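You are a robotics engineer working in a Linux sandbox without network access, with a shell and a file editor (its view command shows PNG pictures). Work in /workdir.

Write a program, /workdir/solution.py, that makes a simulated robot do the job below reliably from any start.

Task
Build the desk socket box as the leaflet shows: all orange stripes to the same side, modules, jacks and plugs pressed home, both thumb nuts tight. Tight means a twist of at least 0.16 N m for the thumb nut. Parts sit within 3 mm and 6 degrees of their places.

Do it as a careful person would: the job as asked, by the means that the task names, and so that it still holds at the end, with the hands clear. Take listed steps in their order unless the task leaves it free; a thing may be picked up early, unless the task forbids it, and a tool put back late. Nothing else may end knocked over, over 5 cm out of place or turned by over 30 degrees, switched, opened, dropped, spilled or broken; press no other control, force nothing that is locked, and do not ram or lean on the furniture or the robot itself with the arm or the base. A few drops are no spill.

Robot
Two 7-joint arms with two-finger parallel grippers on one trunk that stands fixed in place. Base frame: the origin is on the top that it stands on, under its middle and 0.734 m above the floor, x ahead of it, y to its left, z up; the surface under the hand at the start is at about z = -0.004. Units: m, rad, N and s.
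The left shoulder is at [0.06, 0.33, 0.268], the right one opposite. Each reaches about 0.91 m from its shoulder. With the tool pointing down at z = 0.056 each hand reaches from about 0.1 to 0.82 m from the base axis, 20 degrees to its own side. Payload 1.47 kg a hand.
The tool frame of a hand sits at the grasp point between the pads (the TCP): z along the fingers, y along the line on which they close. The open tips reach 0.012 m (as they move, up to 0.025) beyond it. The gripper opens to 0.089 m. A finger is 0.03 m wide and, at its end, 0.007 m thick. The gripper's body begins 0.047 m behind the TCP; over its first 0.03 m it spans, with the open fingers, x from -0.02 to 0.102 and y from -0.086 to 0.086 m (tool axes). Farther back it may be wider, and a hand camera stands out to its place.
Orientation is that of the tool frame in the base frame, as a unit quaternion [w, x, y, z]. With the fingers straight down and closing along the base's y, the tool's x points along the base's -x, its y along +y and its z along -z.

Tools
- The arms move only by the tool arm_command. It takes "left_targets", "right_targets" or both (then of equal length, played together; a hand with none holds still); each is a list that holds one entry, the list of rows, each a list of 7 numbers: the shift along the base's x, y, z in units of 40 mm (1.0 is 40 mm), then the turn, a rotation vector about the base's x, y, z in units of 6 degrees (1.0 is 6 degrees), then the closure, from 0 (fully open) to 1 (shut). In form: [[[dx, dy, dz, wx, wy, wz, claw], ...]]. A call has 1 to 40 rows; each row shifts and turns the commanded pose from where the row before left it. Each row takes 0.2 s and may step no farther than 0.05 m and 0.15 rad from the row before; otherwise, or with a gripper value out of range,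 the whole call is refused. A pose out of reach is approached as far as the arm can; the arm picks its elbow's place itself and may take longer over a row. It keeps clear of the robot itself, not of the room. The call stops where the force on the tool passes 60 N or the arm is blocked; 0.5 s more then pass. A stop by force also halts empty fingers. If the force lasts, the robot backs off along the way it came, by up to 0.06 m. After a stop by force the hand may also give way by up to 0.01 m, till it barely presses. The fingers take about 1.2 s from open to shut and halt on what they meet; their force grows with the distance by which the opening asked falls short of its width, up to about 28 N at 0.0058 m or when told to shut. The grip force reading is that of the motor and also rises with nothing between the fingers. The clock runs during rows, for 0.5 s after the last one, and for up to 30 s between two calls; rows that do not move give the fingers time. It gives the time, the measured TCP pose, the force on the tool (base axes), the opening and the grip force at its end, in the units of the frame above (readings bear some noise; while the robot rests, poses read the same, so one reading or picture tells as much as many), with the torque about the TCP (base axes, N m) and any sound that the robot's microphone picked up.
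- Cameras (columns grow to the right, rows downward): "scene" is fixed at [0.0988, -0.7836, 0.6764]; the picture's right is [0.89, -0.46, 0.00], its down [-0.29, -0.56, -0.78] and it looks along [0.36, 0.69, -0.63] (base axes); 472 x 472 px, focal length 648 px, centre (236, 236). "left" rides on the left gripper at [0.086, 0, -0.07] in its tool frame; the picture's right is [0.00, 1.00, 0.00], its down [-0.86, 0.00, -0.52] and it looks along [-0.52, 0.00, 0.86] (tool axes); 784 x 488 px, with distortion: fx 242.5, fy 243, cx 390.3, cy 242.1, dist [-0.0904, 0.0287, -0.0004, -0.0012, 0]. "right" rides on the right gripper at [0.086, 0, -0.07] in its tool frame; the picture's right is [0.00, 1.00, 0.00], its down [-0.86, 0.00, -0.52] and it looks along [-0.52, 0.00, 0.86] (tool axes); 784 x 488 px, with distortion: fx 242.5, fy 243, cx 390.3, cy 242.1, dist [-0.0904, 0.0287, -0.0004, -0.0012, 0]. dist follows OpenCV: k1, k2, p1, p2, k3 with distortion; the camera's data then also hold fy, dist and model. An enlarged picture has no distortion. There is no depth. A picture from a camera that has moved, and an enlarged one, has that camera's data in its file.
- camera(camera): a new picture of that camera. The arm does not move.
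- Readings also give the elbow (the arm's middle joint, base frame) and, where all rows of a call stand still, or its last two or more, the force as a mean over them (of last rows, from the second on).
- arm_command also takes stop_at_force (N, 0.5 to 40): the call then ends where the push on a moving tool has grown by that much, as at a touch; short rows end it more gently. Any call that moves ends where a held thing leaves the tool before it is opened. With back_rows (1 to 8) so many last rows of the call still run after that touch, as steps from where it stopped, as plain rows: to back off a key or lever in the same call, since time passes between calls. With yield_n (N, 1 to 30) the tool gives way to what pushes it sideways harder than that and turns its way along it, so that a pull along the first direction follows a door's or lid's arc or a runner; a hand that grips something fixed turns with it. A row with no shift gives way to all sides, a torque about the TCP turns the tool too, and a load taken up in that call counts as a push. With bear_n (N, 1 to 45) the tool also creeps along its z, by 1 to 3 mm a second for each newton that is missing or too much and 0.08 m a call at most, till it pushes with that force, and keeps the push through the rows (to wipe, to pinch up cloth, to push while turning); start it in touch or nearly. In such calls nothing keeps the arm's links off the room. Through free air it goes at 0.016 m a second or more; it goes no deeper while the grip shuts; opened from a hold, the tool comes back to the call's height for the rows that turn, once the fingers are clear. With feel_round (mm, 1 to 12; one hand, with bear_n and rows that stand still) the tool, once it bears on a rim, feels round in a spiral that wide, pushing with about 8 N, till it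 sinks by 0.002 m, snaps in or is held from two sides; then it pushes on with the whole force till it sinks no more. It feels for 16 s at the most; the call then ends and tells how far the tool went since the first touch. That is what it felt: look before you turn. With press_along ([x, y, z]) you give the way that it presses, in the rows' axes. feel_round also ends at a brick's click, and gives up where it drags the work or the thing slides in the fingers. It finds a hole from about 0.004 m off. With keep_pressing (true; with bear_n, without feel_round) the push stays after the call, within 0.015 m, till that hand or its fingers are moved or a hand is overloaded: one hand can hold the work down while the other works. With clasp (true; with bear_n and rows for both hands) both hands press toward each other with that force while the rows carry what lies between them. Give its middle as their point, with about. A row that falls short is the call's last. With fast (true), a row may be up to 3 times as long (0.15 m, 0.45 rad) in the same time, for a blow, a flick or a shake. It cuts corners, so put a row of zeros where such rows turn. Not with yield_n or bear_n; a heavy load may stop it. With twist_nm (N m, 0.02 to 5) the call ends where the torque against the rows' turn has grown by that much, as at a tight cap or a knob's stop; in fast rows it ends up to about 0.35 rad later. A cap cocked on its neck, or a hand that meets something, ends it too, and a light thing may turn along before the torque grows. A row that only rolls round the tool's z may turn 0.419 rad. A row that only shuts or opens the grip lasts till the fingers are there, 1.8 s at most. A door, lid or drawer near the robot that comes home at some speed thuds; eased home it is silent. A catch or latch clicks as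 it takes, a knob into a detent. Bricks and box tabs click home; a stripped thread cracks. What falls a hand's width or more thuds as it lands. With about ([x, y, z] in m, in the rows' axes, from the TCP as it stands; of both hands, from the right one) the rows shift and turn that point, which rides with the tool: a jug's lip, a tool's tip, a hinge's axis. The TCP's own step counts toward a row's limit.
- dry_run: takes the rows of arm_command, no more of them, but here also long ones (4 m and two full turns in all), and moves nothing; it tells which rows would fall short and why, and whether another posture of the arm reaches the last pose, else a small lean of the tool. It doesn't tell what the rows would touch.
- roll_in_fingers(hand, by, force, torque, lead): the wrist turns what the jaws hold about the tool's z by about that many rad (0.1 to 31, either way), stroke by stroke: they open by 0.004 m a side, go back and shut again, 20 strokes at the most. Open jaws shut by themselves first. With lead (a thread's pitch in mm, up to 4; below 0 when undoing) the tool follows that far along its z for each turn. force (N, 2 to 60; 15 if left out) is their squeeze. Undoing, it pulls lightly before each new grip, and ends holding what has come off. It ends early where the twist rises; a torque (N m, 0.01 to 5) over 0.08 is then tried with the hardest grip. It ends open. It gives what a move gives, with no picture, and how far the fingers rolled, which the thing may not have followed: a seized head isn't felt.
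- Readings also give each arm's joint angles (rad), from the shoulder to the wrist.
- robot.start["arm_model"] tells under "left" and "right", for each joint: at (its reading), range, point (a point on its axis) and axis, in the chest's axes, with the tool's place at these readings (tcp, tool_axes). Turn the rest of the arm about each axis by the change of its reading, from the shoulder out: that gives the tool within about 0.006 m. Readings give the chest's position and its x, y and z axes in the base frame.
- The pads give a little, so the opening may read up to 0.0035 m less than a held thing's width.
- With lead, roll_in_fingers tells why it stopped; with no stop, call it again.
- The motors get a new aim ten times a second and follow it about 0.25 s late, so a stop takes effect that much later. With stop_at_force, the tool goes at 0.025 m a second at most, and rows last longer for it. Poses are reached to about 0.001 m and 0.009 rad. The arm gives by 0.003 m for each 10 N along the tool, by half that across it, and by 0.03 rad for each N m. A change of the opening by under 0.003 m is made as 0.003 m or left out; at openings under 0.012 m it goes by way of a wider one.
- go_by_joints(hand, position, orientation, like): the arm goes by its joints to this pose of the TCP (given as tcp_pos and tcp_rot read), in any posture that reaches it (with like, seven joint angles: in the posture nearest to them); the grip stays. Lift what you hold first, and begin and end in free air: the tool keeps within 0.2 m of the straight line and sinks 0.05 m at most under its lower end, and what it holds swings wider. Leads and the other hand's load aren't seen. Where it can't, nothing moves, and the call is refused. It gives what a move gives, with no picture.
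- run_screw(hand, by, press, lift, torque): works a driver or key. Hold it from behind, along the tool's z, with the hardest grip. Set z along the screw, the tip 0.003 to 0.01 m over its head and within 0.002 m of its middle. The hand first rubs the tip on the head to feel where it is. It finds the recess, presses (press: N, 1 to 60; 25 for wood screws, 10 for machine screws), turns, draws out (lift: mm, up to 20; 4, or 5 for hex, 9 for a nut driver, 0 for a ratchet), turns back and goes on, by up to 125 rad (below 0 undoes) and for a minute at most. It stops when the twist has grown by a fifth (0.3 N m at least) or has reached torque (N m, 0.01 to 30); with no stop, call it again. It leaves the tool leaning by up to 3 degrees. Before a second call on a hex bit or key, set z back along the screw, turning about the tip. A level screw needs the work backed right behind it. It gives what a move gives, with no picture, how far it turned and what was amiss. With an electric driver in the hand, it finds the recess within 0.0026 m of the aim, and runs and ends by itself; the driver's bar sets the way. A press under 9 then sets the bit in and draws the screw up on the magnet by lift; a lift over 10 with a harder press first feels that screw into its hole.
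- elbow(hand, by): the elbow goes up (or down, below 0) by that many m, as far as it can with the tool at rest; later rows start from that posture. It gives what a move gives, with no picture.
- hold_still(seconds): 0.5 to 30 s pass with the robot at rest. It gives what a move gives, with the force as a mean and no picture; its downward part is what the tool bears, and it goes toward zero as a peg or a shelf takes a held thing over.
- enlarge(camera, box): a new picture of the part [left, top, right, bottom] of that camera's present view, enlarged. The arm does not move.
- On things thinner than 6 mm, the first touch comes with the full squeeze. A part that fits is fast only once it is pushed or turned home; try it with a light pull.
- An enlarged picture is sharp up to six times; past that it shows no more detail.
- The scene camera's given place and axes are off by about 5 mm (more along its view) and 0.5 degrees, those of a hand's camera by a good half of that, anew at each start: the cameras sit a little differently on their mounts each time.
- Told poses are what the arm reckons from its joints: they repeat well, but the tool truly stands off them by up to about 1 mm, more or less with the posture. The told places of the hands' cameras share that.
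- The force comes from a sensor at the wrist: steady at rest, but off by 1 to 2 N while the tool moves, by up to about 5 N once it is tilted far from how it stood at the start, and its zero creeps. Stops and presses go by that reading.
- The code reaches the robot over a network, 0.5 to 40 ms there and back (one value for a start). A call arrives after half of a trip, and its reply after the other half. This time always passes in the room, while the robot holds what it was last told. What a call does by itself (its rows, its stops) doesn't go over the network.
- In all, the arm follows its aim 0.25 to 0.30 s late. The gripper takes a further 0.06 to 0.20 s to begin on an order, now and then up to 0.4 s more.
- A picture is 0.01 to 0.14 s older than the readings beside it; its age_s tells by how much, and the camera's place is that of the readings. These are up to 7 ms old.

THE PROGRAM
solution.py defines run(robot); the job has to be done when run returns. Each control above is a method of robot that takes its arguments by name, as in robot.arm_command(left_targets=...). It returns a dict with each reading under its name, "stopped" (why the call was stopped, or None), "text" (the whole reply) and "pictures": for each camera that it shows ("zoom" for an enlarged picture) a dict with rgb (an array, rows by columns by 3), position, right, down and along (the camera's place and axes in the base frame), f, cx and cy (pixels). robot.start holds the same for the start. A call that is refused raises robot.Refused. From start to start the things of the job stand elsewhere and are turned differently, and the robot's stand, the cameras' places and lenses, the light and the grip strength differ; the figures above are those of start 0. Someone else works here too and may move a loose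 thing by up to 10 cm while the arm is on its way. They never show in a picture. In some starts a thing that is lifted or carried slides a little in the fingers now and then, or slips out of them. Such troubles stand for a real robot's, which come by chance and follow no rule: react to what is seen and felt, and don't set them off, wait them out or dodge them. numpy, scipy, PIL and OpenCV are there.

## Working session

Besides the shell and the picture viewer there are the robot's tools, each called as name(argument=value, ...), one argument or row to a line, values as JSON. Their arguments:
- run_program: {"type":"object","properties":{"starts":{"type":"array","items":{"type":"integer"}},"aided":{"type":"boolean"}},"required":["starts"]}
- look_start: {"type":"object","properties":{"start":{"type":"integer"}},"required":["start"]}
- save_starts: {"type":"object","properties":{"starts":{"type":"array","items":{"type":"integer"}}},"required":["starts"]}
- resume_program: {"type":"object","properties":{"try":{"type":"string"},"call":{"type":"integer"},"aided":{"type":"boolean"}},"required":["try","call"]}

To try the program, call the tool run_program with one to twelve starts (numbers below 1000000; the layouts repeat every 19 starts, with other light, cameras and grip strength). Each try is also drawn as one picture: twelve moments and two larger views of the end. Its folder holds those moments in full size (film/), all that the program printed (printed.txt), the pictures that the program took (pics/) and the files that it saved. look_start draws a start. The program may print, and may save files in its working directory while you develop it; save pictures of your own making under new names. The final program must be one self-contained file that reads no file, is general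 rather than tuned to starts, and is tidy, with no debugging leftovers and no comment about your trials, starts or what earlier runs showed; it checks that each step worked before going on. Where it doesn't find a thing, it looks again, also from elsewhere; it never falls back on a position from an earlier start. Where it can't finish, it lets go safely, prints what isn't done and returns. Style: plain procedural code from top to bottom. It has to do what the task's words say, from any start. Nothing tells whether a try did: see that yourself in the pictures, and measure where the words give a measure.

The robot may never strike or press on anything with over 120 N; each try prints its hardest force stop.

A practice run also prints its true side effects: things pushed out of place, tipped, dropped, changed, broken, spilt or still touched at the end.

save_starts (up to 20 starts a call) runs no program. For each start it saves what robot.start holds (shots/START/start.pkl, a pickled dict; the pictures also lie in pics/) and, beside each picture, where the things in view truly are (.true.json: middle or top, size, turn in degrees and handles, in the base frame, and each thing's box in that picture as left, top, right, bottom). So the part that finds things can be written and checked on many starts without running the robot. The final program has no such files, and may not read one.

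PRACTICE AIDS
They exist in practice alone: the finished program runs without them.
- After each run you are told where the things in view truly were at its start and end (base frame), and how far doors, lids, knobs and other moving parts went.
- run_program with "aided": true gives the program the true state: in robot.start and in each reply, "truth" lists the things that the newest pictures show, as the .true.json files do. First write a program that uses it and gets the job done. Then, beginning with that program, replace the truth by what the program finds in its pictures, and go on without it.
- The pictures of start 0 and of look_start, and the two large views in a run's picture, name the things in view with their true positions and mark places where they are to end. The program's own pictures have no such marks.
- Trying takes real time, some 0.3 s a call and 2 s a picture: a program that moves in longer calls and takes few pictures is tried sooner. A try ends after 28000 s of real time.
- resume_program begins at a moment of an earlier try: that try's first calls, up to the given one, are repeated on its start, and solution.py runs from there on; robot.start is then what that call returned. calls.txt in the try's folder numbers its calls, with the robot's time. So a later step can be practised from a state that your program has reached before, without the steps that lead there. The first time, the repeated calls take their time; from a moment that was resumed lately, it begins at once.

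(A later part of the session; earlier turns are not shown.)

```bash
cd /workdir; dev/T 030_start38 935 1100 190 | grep -v "travel" | cut -c1-190 | head -70
```

```text
936.4 load end cap 0.74 [-0.05 0.02 0.04] [0.00 -0.11 0.00] or 0.75 [-0.38 -0.04 0.27] -0.32 {p116}
936.4 seat seen 0.87 [-1.51 0.37 -0.27] -0.02 {p117}
938.4 lined up [-0.04 -0.26 51.99] [0.04 0.24 -0.05] lean 4.99
942.0 >> stopped in row 15 TOUCH
942.0 inserted [0.88 0.40 40.32] [0. 0.8 0.4]
948.0 >> stopped in row 27 TOUCH
948.0 pushed [0.91 0.29 6.62] [-1. -0.8 0.9]
950.4 >> stopped in row 8 TOUCH
950.4 pushed [0.95 0.33 4.93] [-1.9 -0.4 1.3]
952.8 pushed [1.97 0.13 3.11] [-8.3 7.3 19.3]
955.2 load end cap 0.15 [-0.20 -0.02 -0.05] [-0.07 -0.06 0.00] or 0.74 [-1.06 0.12 -1.96] 1.48 {p118}
955.2 SLID
955.2 seat seen 0.95 [0.47 0.66 -0.47] 0.12 {p119}
956.3 load end cap 0.73 [-0.00 0.00 -0.00] [0.02 -0.00 0.00] or 0.74 [0.02 0.03 -0.02] -0.01 {p120}
956.3 seat seen 0.91 [-0.25 0.09 -0.43] 0.08 {p121}
956.3 SETBACK the end cap sits badly in the fingers
961.9 load end cap 0.85 [0.03 -0.01 -0.03] [0.02 0.15 0.00] or 0.85 [0.03 -0.01 -0.03] 0.24 {p122}
967.0 >> stopped in row 15 TOUCH {p123}
967.0 put down end cap -0.90 [0.3 0.1 0.2]
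969.5 ===== end cap
969.5 plan end cap 0.50 direct 0.50 here 0.12 there 0.27
976.0 inspect end cap -> end cap 0.97 [-0.02 -0.05 0.14] [-0.15 0.05 -0.05] {p124,125}
983.6 gripped end cap 65.9 of 65.8 off [0.18 0.11 -0.24] [0.25 -0.1 -0.1] [0.6 -0.2 0.2] 27.2
985.0 load end cap 0.96 [-0.02 0.00 0.14] [0.12 -0.13 -0.00] or 0.97 [-0.08 0.00 0.21] -0.12 {p126}
990.1 load end cap 0.96 [-0.05 0.00 0.05] [0.02 -0.04 0.02] or 0.93 [-0.10 0.00 0.09] -0.00 {p127}
990.1 seat seen 0.95 [0.75 -0.37 -0.06] -0.03 {p128}
992.2 lined up [-0.39 -1.27 52.82] [0.14 0.07 -0.00] lean 5.37
996.0 >> stopped in row 17 TOUCH
996.0 inserted [1.23 0.58 39.21] [0.3 -0.6 -1.]
1001.9 >> stopped in row 27 TOUCH
1001.9 pushed [0.87 0.07 6.71] [-1.5 -0.1 0.8]
1004.2 >> stopped in row 8 TOUCH
1004.2 pushed [0.89 0.31 5.70] [-0.8 -0.6 0.2]
1006.6 pushed [0.99 0.12 3.70] [-8.7 6.8 19.8]
1009.2 load end cap 0.51 [-0.23 -0.15 -0.31] [-0.27 -0.17 0.01] or 0.96 [0.62 0.03 -1.54] -1.31 {p129}
1009.2 SLID
1009.2 seat seen 0.95 [0.49 0.99 0.09] 0.20 {p130}
1010.2 load end cap 0.96 [-0.00 -0.00 0.01] [-0.01 -0.03 -0.00] or 0.95 [-0.02 0. 0.02] -0.03 {p131}
1010.2 seat seen 0.95 [-0.18 -0.12 -0.11] -0.01 {p132}
1012.5 lined up [-0.18 -0.05 52.11] [0.11 0.08 -0.31] lean 6.76
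1016.5 >> stopped in row 17 TOUCH
1016.5 inserted [1.12 0.31 39.21] [0.4 -0.5 -1.]
1022.0 >> stopped in row 25 TOUCH
1022.0 pushed [0.92 0.21 7.59] [-1.1 1.2 0.6]
1024.3 >> stopped in row 9 TOUCH
1024.3 pushed [0.89 -0.17 6.42] [-0.1 0.3 0.2]
1026.8 pushed [1.60 -0.29 3.18] [-8.8 7.5 18.7]
1029.3 load end cap 0.25 [0.01 0.03 -0.05] [-0.00 -0.14 -0.02] or 0.94 [1.37 -0.05 -2.35] -2.14 {p133}
1029.3 SLID
1029.3 seat seen 0.95 [0.18 0.06 0.08] -0.00 {p134}
1030.5 load end cap 0.95 [-0.00 -0. 0.00] [0.00 -0.03 0.00] or 0.95 [-0.00 -0. 0.00] -0.03 {p135}
1030.5 seat seen 0.99 [-0.18 0.00 0.12] -0.00 {p136}
1032.7 lined up [0.61 -0.58 52.13] [-0.14 -0.30 0.13] lean 8.49
1040.9 >> stopped in row 38 TOUCH
1040.9 inserted [0.24 0.03 6.37] [0. 0.1 0.9]
1043.0 >> stopped in row 7 TOUCH
1043.0 pushed [0.47 -0.16 6.07] [-0.1 0.3 0.2]
1045.4 >> stopped in row 8 TOUCH
1045.4 pushed [0.24 0.15 5.35] [0.2 0.1 -0.1]
1047.8 pushed [0.87 -0.26 3.70] [-6. 7.8 18.5]
1049.3 SETBACK the end cap didn't go in
1058.5 load end cap 0.60 [-0.28 0.02 -0.37] [0.04 -0.35 0.00] or 0.91 [0.51 0.00 -0.96] -2.36 {p137}
1058.5 SLID
1063.9 >> stopped in row 15 TOUCH {p138}
1063.9 put down end cap -1.03 [0.3 -0.3 0.3]
1066.4 ===== end cap
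1066.4 plan end cap 0.39 direct 0.39 here 0.10 there 0.27
1071.8 inspect end cap -> end cap 0.91 [-0.04 0.13 0.24] [0.03 0.56 -0.07] {p139,140}
1078.5 gripped end cap 65.9 of 65.8 off [0.31 0.6 -0.70] [0.05 0.05 0.05] [0.4 -0.3 -0.4] 27.9
1079.8 load end cap 0.91 [0.02 0.02 0.12] [-0.01 0.06 0.02] or 0.94 [-0.04 0.03 0.19] 0.15 {p141}
```

```bash
cd /workdir; dev/T 030_start38 1080 1110 190 | grep -v "travel" | cut -c1-190 | head -20; grep -h -A3 "lined up" runs/030_*/log.txt runs/028_start21/log.txt | grep -A3 "lined up.* 5[123]\.[0-9]*\] " | grep "lined\|inserted\|pushed" | cut -c1-130; dev/O "end cap" 3 0.6 030_start38 117 119 128 130 136 143
```

```text
1082.4 load end cap 0.77 [0.00 0.00 0.04] [0.01 -0.20 0.00] or 0.82 [-0.11 0.04 0.12] -0.36 {p142}
1082.4 seat seen 0.90 [-0.39 0.34 -0.57] -0.08 {p143}
1084.5 lined up [0.33 0.75 52.54] [0.04 0.18 -0.22] lean 0.11
1092.2 >> stopped in row 36 TOUCH
1092.2 inserted [0.61 -0.56 6.85] [1.2 -0.1 0.6]
1094.4 >> stopped in row 7 TOUCH
1094.4 pushed [0.86 -0.55 6.17] [0.1 0.5 1.6]
1096.8 >> stopped in row 8 TOUCH
1096.8 pushed [0.63 0.27 6.38] [2.5 -0.5 0.9]
1099.3 pushed [1.34 -0.79 4.47] [-4.7 8.8 20.5]
1101.8 load end cap 0.23 [-0.55 -0.05 -0.77] [-0.28 0.03 0.04] or 0.73 [-0.54 0.04 -1.39] 0.70 {p144}
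1101.8 SLID
1101.8 seat seen 0.92 [0.01 0.27 -0.47] 0.01 {p145}
1103.9 lined up [0.44 -0.14 53.51] [-0.18 0.02 0.05] lean 0.89
1107.7 >> stopped in row 17 TOUCH
1107.7 inserted [1.15 0.21 40.48] [-0.4 0.4 0.1]
1109.6 >> stopped in row 7 TOUCH
1109.6 pushed [1.12 0.15 40.51] [-0.1 0. 0.]
 835.5 lined up [-0.574 -1.208 52.308] [ 0.213 -0.09   0.197] lean 10.3096
 844.0 inserted [0.055 0.025 0.763] [0.2 3.7 2.2]
 910.9 lined up [ 0.893 -2.036 52.037] [ 0.161 -0.096 -0.456] lean 0.3623
 919.1 inserted [0.549 0.475 0.538] [-0.2  3.8  5.3]
 683.9 lined up [-0.846  0.574 52.995] [-0.067  0.178 -0.394] lean 5.2744
 687.4 inserted [ 0.728 -0.437 41.446] [-1.3  2.   1.3]
 749.0 lined up [ 0.667  0.015 52.779] [-0.084 -0.131  0.062] lean 0.2563
 757.5 inserted [0.41  0.174 0.948] [-0.8  0.4  1.2]
 894.9 lined up [-0.338  0.229 52.802] [-0.082  0.003 -0.209] lean 0.1621
 903.3 inserted [ 0.306 -0.678  0.921] [-0.5  1.7  0.4]
 932.7 lined up [ 0.487  0.165 52.822] [ 0.117 -0.008 -0.012] lean 0.1146
 940.9 inserted [ 0.016 -0.147  0.34 ] [-1.9 -2.9  8.9]
1064.4 lined up [-0.385  0.051 52.978] [ 0.298  0.01  -0.072] lean 0.5843
1072.9 inserted [0.393 0.689 0.112] [ 0.3 -0.5  0.6]
 768.0 lined up [-0.302 -0.166 53.158] [-0.168 -0.173  0.023] lean 5.3448
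 771.5 inserted [ 1.747  0.093 40.575] [ 0.  -0.4  0.6]
 806.3 lined up [-0.476 -0.173 53.108] [ 0.26  -0.28  -0.059] lean 0.5732
 814.8 inserted [0.046 0.293 0.806] [ 0.4 -0.1  0.6]
 938.4 lined up [-0.047 -0.26  51.991] [ 0.043  0.248 -0.05 ] lean 4.9955
 942.0 inserted [ 0.888  0.405 40.324] [0.  0.8 0.4]
 992.2 lined up [-0.392 -1.276 52.822] [ 0.14   0.07  -0.002] lean 5.3703
 996.0 inserted [ 1.232  0.586 39.219] [ 0.3 -0.6 -1. ]
1012.5 lined up [-0.185 -0.05  52.113] [ 0.112  0.085 -0.317] lean 6.7665
1016.5 inserted [ 1.12   0.311 39.21 ] [ 0.4 -0.5 -1. ]
1032.7 lined up [ 0.614 -0.587 52.139] [-0.144 -0.309  0.137] lean 8.4965
1040.9 inserted [0.24  0.033 6.379] [0.  0.1 0.9]
1084.5 lined up [ 0.331  0.759 52.545] [ 0.042  0.185 -0.227] lean 0.1146
1092.2 inserted [ 0.614 -0.56   6.859] [ 1.2 -0.1  0.6]
1103.9 lined up [ 0.446 -0.142 53.513] [-0.186  0.026  0.059] lean 0.8947
1107.7 inserted [ 1.153  0.212 40.488] [-0.4  0.4  0.1]
1124.1 lined up [ 0.433  0.163 52.806] [-0.104 -0.256 -0.148] lean 2.3382
1132.2 inserted [0.063 0.336 7.05 ] [-0.2  0.5  1.4]
1164.8 lined up [ 0.713 -0.088 52.078] [-0.253  0.557  0.374] lean 0.8266
1173.0 inserted [0.15  0.466 0.153] [-2.   2.3  6.1]
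 899.9 lined up [-0.477 -0.388 52.755] [ 0.185  0.206 -0.26 ]
 903.6 inserted [ 1.409  0.078 39.355] [ 0.3  0.2 -0.5]
 909.8 pushed [ 1.569 -0.151 -0.162] [-0.3 -1.5  4.8]
 968.3 lined up [-0.31  -0.508 52.744] [-0.085  0.435  0.275]
 972.4 inserted [ 1.931  0.232 39.953] [ 0.3  0.1 -0.2]
 978.5 pushed [2.44  0.237 0.474] [0.1 1.9 5.5]
```

View /workdir/v/a.png

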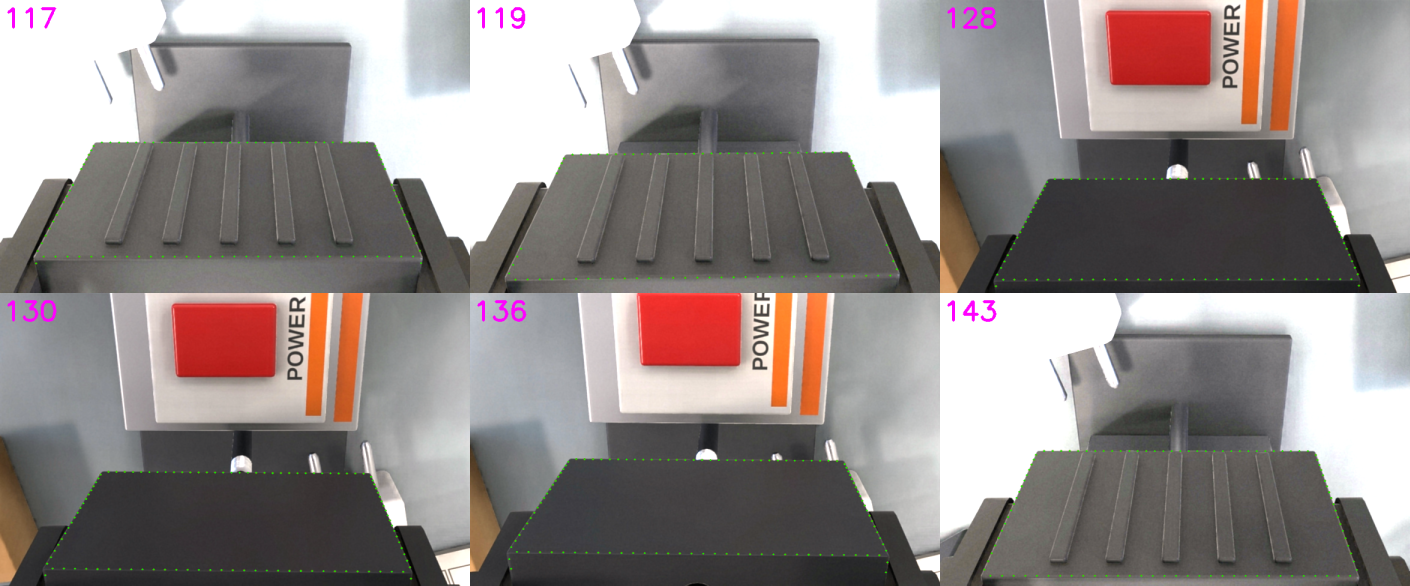

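```bash
cd /workdir; for r in runs/02[0-7]*; do grep -h -A6 "lined up.* 5[0-4]\.[0-9]* *\] " $r/log.txt 2>/dev/null | grep "lined\|inserted\|pushed\|felt" | cut -c1-110 | sed "s/^/${r:5:3} /"; done | head -30; for s in 30 35; do grep -A8 "lined up.* 5[0-4]\.[0-9]* *\] " runs/030_start$s/log.txt | head -9 | cut -c1-220; done; dev/T 030_start38 1103 1125 200 | cut -c1-200
```

```text
020  755.4 lined up [ 0.238  0.351 52.88 ] [ 0.195  0.353 -0.08 ]
020  758.9 inserted [ 1.446 -0.172 40.514] [ 0.5 -1.2  0.1]
020  778.4 felt [ 0.878 -2.539  0.865] [-1.   4.3  5. ]
020  837.0 lined up [ 0.056  0.107 52.961] [-0.038 -0.078  0.052]
020  845.2 inserted [0.786 0.615 1.061] [-0.8  1.6  6.9]
 683.9 lined up [-0.846  0.574 52.995] [-0.067  0.178 -0.394] lean 5.2744
 687.4   >> stopped in row 15 (left hand): the force on the tool changed by as much as was asked; the commanded pose now lies on the row's line, as far along as the tool got
 687.4 inserted [ 0.728 -0.437 41.446] [-1.3  2.   1.3]
 689.4   >> stopped in row 7 (left hand): the force on the tool changed by as much as was asked; the commanded pose now lies on the row's line, as far along as the tool got
 689.4 pushed [ 0.5   -0.383 40.472] [-0.6  1.1 -0.7]
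 695.9 pushed [0.636 0.22  1.256] [-1.3  8.1  8.6]
 700.2 STATE placed end cap call 463
 701.2 STATE done end cap call 464
 702.8 ===== end cap
 768.0 lined up [-0.302 -0.166 53.158] [-0.168 -0.173  0.023] lean 5.3448
 771.5   >> stopped in row 15 (right hand): the force on the tool changed by as much as was asked; the commanded pose now lies on the row's line, as far along as the tool got
 771.5 inserted [ 1.747  0.093 40.575] [ 0.  -0.4  0.6]
 773.2   >> stopped in row 6 (right hand): the force on the tool changed by as much as was asked; the commanded pose now lies on the row's line, as far along as the tool got
 773.2 pushed [ 2.184  0.186 40.275] [ 0.4  0.2 -0.2]
 779.6 pushed [ 2.075 -0.76   0.087] [-1.8 -6.5 14.3]
 783.5 STATE placed end cap call 514
 784.5 STATE done end cap call 515
 786.0 ===== end cap
1103.9 lined up [0.44 -0.14 53.51] [-0.18 0.02 0.05] lean 0.89
1107.7 >> stopped in row 17 TOUCH
1107.7 inserted [1.15 0.21 40.48] [-0.4 0.4 0.1]
1109.6 >> stopped in row 7 TOUCH
1109.6 pushed [1.12 0.15 40.51] [-0.1 0. 0.]
1116.0 >> stopped in row 29 TOUCH
1116.0 pushed [0.91 -0.34 6.65] [-0.9 -0.1 0.6]
1118.5 pushed [1.57 -0.62 4.07] [-8.7 7.9 20.4]
1121.0 load end cap 0.13 [-0.19 -0.02 -0.11] [0.06 0.02 -0.00] or 0.86 [-1.13 0.02 -1.88] 1.80 {p146}
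1121.0 SLID
1121.0 seat seen 0.90 [-0.04 0.45 -0.53] 0.09 {p147}
1122.0 load end cap 0.76 [0.04 -0.01 -0.03] [0.00 0.04 0.00] or 0.77 [0.04 -0.02 -0.03] 0.07 {p148}
1122.0 seat seen 0.87 [0.03 -0.11 -0.69] -0.00 {p149}
1124.1 lined up [0.43 0.16 52.80] [-0.10 -0.25 -0.14] lean 2.33
```

```bash
cd /workdir; dev/T 030_start35 540 575 200 | cut -c1-200 | head -20; echo; dev/T 030_start38 585 612 200 | cut -c1-200 | head -20;  echo; dev/T 030_start32 470 490 200 | cut -c1-200 | head -20; echo; dev/T 030_start33 600 616 200 | cut -c1-200
```

```text
548.5 inspect purple jack -> purple jack 0.39 [3.23 -3.11 -0.51] [-0.26 -0.84 -0.43] {p69,70}
554.5 gripped purple jack 18.9 of 17.0 off [-0.28 -0.02 -0.61] [0.01 0.13 0.12] [-0.2 0.5 0.3] 27.9
554.5 SETBACK the fingers missed the purple jack
558.8 ===== purple jack
558.8 search ['purple jack'] [0.439 -0.135 0.014]
560.5 plan purple jack 7.44 direct 11.86 here 0.61 there 0.43 {p71}
565.5 inspect purple jack -> purple jack 0.82 [0.04 -0.15 0.02] [-0.23 -0.61 0.08] {p72,73}
571.2 gripped purple jack 19.2 of 19.0 off [0.45 0.67 0.51] [0.18 -0.04 -0.14] [-0.2 0.5 0.3] 28.1
572.5 load purple jack 0.75 [-0.09 0.09 -0.16] [0.02 -0.13 -0.02] or 0.76 [-0.21 0.12 -0.05] -0.39 {p74}

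590.9 inspect green jack -> green jack 0.93 [0.10 0.27 0.73] [0.11 0.03 -0.09] {p71,72}
597.8 gripped green jack 19.1 of 19.0 off [-0.45 1.07 -0.43] [0.05 0.12 -0.27] [0.3 -0.2 0.4] 28.1
599.2 load green jack 0.62 [0.17 -0.06 0.08] [-0.00 0.00 0.01] or 0.76 [1.63 -0.15 -1.51] 1.14 {p73}
599.2 SETBACK a pose is out of the right arm's reach
602.0 refused right from [0.387 0.304 0.138] [1.21 1.196 0.016 0.466 -0.368 1.518 -1.45] to [0.383 0.242 0.109] [0.988 0.617 0. 1.604 0.42 0.747 1.93] Refused: it found no way there; nothing moved eve
611.3 load green jack 0.65 [0.04 0.01 -0.06] [0.00 -0.00 0.00] or 0.81 [1.08 -0.07 -1.13] 0.41 {p74}
611.3 SLID

473.1 inspect yellow jack -> yellow jack 0.81 [0.12 -0.01 -0.02] [0.25 -0.08 0.01] {p56,57}
480.2 gripped yellow jack 23.9 of 24.0 off [0.32 -0.58 -0.44] [-0.47 -0.19 0.14] [-0.8 0.4 0.1] 27.9
481.6 load yellow jack 0.67 [0.4 -0.10 0.30] [-0.02 -0.04 -0.00] or 0.88 [1.53 -0.29 -0.73] -0.29 {p58}
481.6 SLID
485.8 load yellow jack 0.78 [0.00 0.01 -0.02] [-0.01 0.00 0.02] or 0.85 [0.15 -0.08 -0.19] 0.03 {p59}
488.0 >> stopped in row 3 TOUCH {p60}
488.0 put down yellow jack 50.21 [-1.7 0.3 1.]
488.0 SETBACK something lies where the yellow jack was to be put down

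603.5 gripped yellow jack 19.2 of 19.0 off [-0.00 0.53 0.10] [-0.34 -0.15 0.] [0.5 -0.5 -0.8] 27.8
604.9 load yellow jack 0.75 [-0.36 -0.00 -0.36] [-0.04 -0.00 0.00] or 0.76 [0.79 0.00 -1.73] 1.17 {p82}
610.0 load yellow jack 0.77 [0.01 0.00 -0.06] [-0.03 0.03 0.01] or 0.77 [0.78 -0.00 -0.89] 0.58 {p83}
614.3 >> the right wrist leant on something, up to 61 N | stopped in row 12: the arm was blocked (hand on something outside) {p84}
614.3 put down yellow jack 36.88 [0.7 -0.2 -0.9]
614.3 SETBACK something lies where the yellow jack was to be put down
```

```bash
cd /workdir; grep -h "seat seen" runs/030_*/log.txt runs/028_*/log.txt | awk '{printf "%.1f\n",int($4*20)/20*10}' | sort -n | uniq -c | tr '\n' ';'; echo; grep -h "nut seen" runs/030_*/log.txt runs/028_*/log.txt | awk '{printf "%.1f\n",int($4*20)/20*10}' | sort -n | uniq -c | tr '\n' ';'; echo; dev/T 030_start26 1085 1145 200 | cut -c1-200
```

```text
      5 4.5;     12 5.0;     25 5.5;      7 6.0;     14 6.5;     11 7.0;     10 7.5;     29 8.0;     52 8.5;     47 9.0;     60 9.5;      2 10.0;
      1 2.0;      3 5.5;      6 6.0;      6 6.5;     11 7.0;      7 7.5;     16 8.0;     25 8.5;     20 9.0;      5 9.5;
1085.3 seat seen 0.85 [0.01 0.15 0.07] -0.03 {p134}
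1085.3 nut seen 0.90 [-0.03 0.14 0.07] 25.87
1089.0 >> stopped in row 7: the torque grew by the amount asked
1089.0 stroke 37.5 True 0.07 [1.4 -0.8 -0.2] 0.0 23.9 27.9 [0.34 -0.38 0.04]
1090.9 seat seen 0.86 [0.09 -0.00 0.11] -0.00 {p135}
1090.9 nut seen 0.82 [-0.02 0.13 0.08] 21.68
1093.2 >> stopped in row 2: the torque grew by the amount asked
1093.2 stroke 0.0 True 0.08 [0.4 -0.9 0.3] -0.02 23.9 27.9 [-0.25 -0.37 0.00]
1095.7 seat seen 0.85 [-0.21 0.02 0.25] 0.05 {p136}
1095.7 nut seen 0.86 [-0.03 0.12 0.06] 21.69
1095.7 tightened 2 0.06
1099.6 ===== thumb nut
1099.6 plan thumb nut 4.35 direct 4.35 here 1.43 there 1.69
1106.3 inspect thumb nut -> thumb nut 0.99 [0.51 0.12 0.10] [-0.00 0.08 0.22] {p137,138}
1111.7 gripped thumb nut 23.9 of 24.2 off [0.03 -0.05 -0.35] [0.28 -0.22 0.09] [0.8 -0.7 0.1] 27.8
1113.1 load thumb nut 0.83 [0.07 -0.00 0.05] [-0.02 -0.04 0.00] or 0.83 [0.10 -0. 0.03] -0.30 {p139}
1118.1 load thumb nut 0.85 [0.01 -0.00 0.01] [-0.00 -0.00 0.00] or 0.85 [0.33 -0.00 -0.27] 0.22 {p140}
1118.1 seat seen 0.65 [-1.1 0.34 -0.08] -0.24 {p141}
1122.8 nut touch [-0.05 0.21 3.47]
1127.9 nut pull 6.0 [0.53 -2.47 2.96]
1132.4 strokes left 0.00 [-145. -205.]
1142.8 seat seen 0.45 [-7.05 6.47 0.65] 0.82 {p142}
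1142.8 nut seen 0.21 [-0.00 -0.11 5.75] 13.45
1142.8 SETBACK the nut isn't on its stud
```

```bash
cd /workdir; for r in runs/030_* runs/028_*; do awk -v r=${r: -2} '/ picture /{n=$3} /seat seen/{if($4<0.62) printf "%s:%s(%.2f) ",r,n,$4}' $r/log.txt; done; echo; grep -h "nut touch\|nut pull" runs/030_*/log.txt | cut -c1-60 | paste - - ; dev/T 030_start26 1122 1143 200 all | cut -c1-200
```

```text
26:142(0.45) 32:146(0.54) 32:148(0.60) 32:151(0.56) 32:152(0.58) 32:153(0.57) 32:154(0.58) 32:155(0.56) 32:156(0.57) 32:157(0.58) 32:158(0.55) 33:165(0.61) 33:166(0.53) 33:167(0.52) 33:168(0.53) 33:169(0.54) 33:170(0.55) 33:171(0.57) 33:172(0.56) 33:173(0.56) 35:120(0.61) 35:121(0.57) 35:122(0.59) 35:123(0.58) 35:124(0.59) 35:125(0.57) 35:126(0.61) 35:127(0.59) 35:128(0.57) 35:129(0.58) 38:159(0.57) 21:136(0.54) 21:137(0.49) 21:138(0.53) 21:139(0.49) 21:140(0.48) 21:141(0.55) 21:142(0.46) 21:152(0.60) 21:155(0.55) 21:156(0.55) 21:157(0.55) 21:158(0.56) 21:159(0.57) 21:160(0.57) 21:161(0.58) 21:162(0.58) 
 951.7 nut touch [0.43  0.009 5.833]	 956.8 nut pull 4.5 [0.824 0.45  5.074]
1122.8 nut touch [-0.058  0.219  3.479]	1127.9 nut pull 6.0 [ 0.539 -2.478  2.965]
 786.8 nut touch [-0.867 -0.68   5.807]	 791.9 nut pull 7.6 [-1.332 -0.916  6.764]
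 945.4 nut touch [ 0.331 -0.25   6.967]	 950.5 nut pull 5.3 [ 0.016 -0.48   7.044]
1016.5 nut touch [0.298 0.68  7.244]	1021.6 nut pull 6.5 [-0.55   1.533  7.54 ]
1209.9 nut touch [0.055 0.111 6.206]	1215.0 nut pull 0.9 [ 0.027 -0.362  9.504]
1225.7 nut touch [ 0.188 -0.303  5.841]	1230.8 nut pull 6.7 [-1.111 -1.32   5.642]
1102.1 nut touch [1.051 0.298 7.194]	1107.2 nut pull 6.5 [1.161 1.784 6.997]
1267.6 nut touch [-0.33   0.103  6.383]	1272.7 nut pull 7.1 [-0.732 -1.07   6.109]
 851.5 nut touch [ 0.531 -0.312  5.797]	 856.7 nut pull 6.4 [1.145 0.32  6.065]
1023.0 nut touch [0.118 0.39  6.731]	1028.1 nut pull 8.6 [0.183 1.52  6.552]
1212.6 nut touch [ 0.242 -0.431  5.479]	1217.7 nut pull 5.7 [-0.318 -0.832  4.879]
1380.4 nut touch [-0.168 -0.122  6.174]	1385.5 nut pull 6.5 [-0.177 -0.521  5.996]
1122.8 nut touch [-0.05 0.21 3.47]
1127.9 nut pull 6.0 [0.53 -2.47 2.96]
1132.4 STATE placed thumb nut call 671
1132.4 strokes left 0.00 [-145. -205.]
1135.6 travel right 2 level 0.3 planned [-1.082 -0.475 0. 2.285 0. 1.331 2.584] off 0.0066
1140.7 travel left 3 level 0.1217 planned [1.168 0.461 0. 1.738 0. 0.942 0.303] off 0.023
1142.8 seat seen 0.45 [-7.05 6.47 0.65] 0.82 {p142}
1142.8 nut seen 0.21 [-0.00 -0.11 5.75] 13.45
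1142.8 SETBACK the nut isn't on its stud
```

```bash
cd /workdir; dev/O "" 3 0.62 030_start26 141 142 030_start32 152 030_start33 168 030_start35 123 028_start21 140
```

```text
(no output)
```

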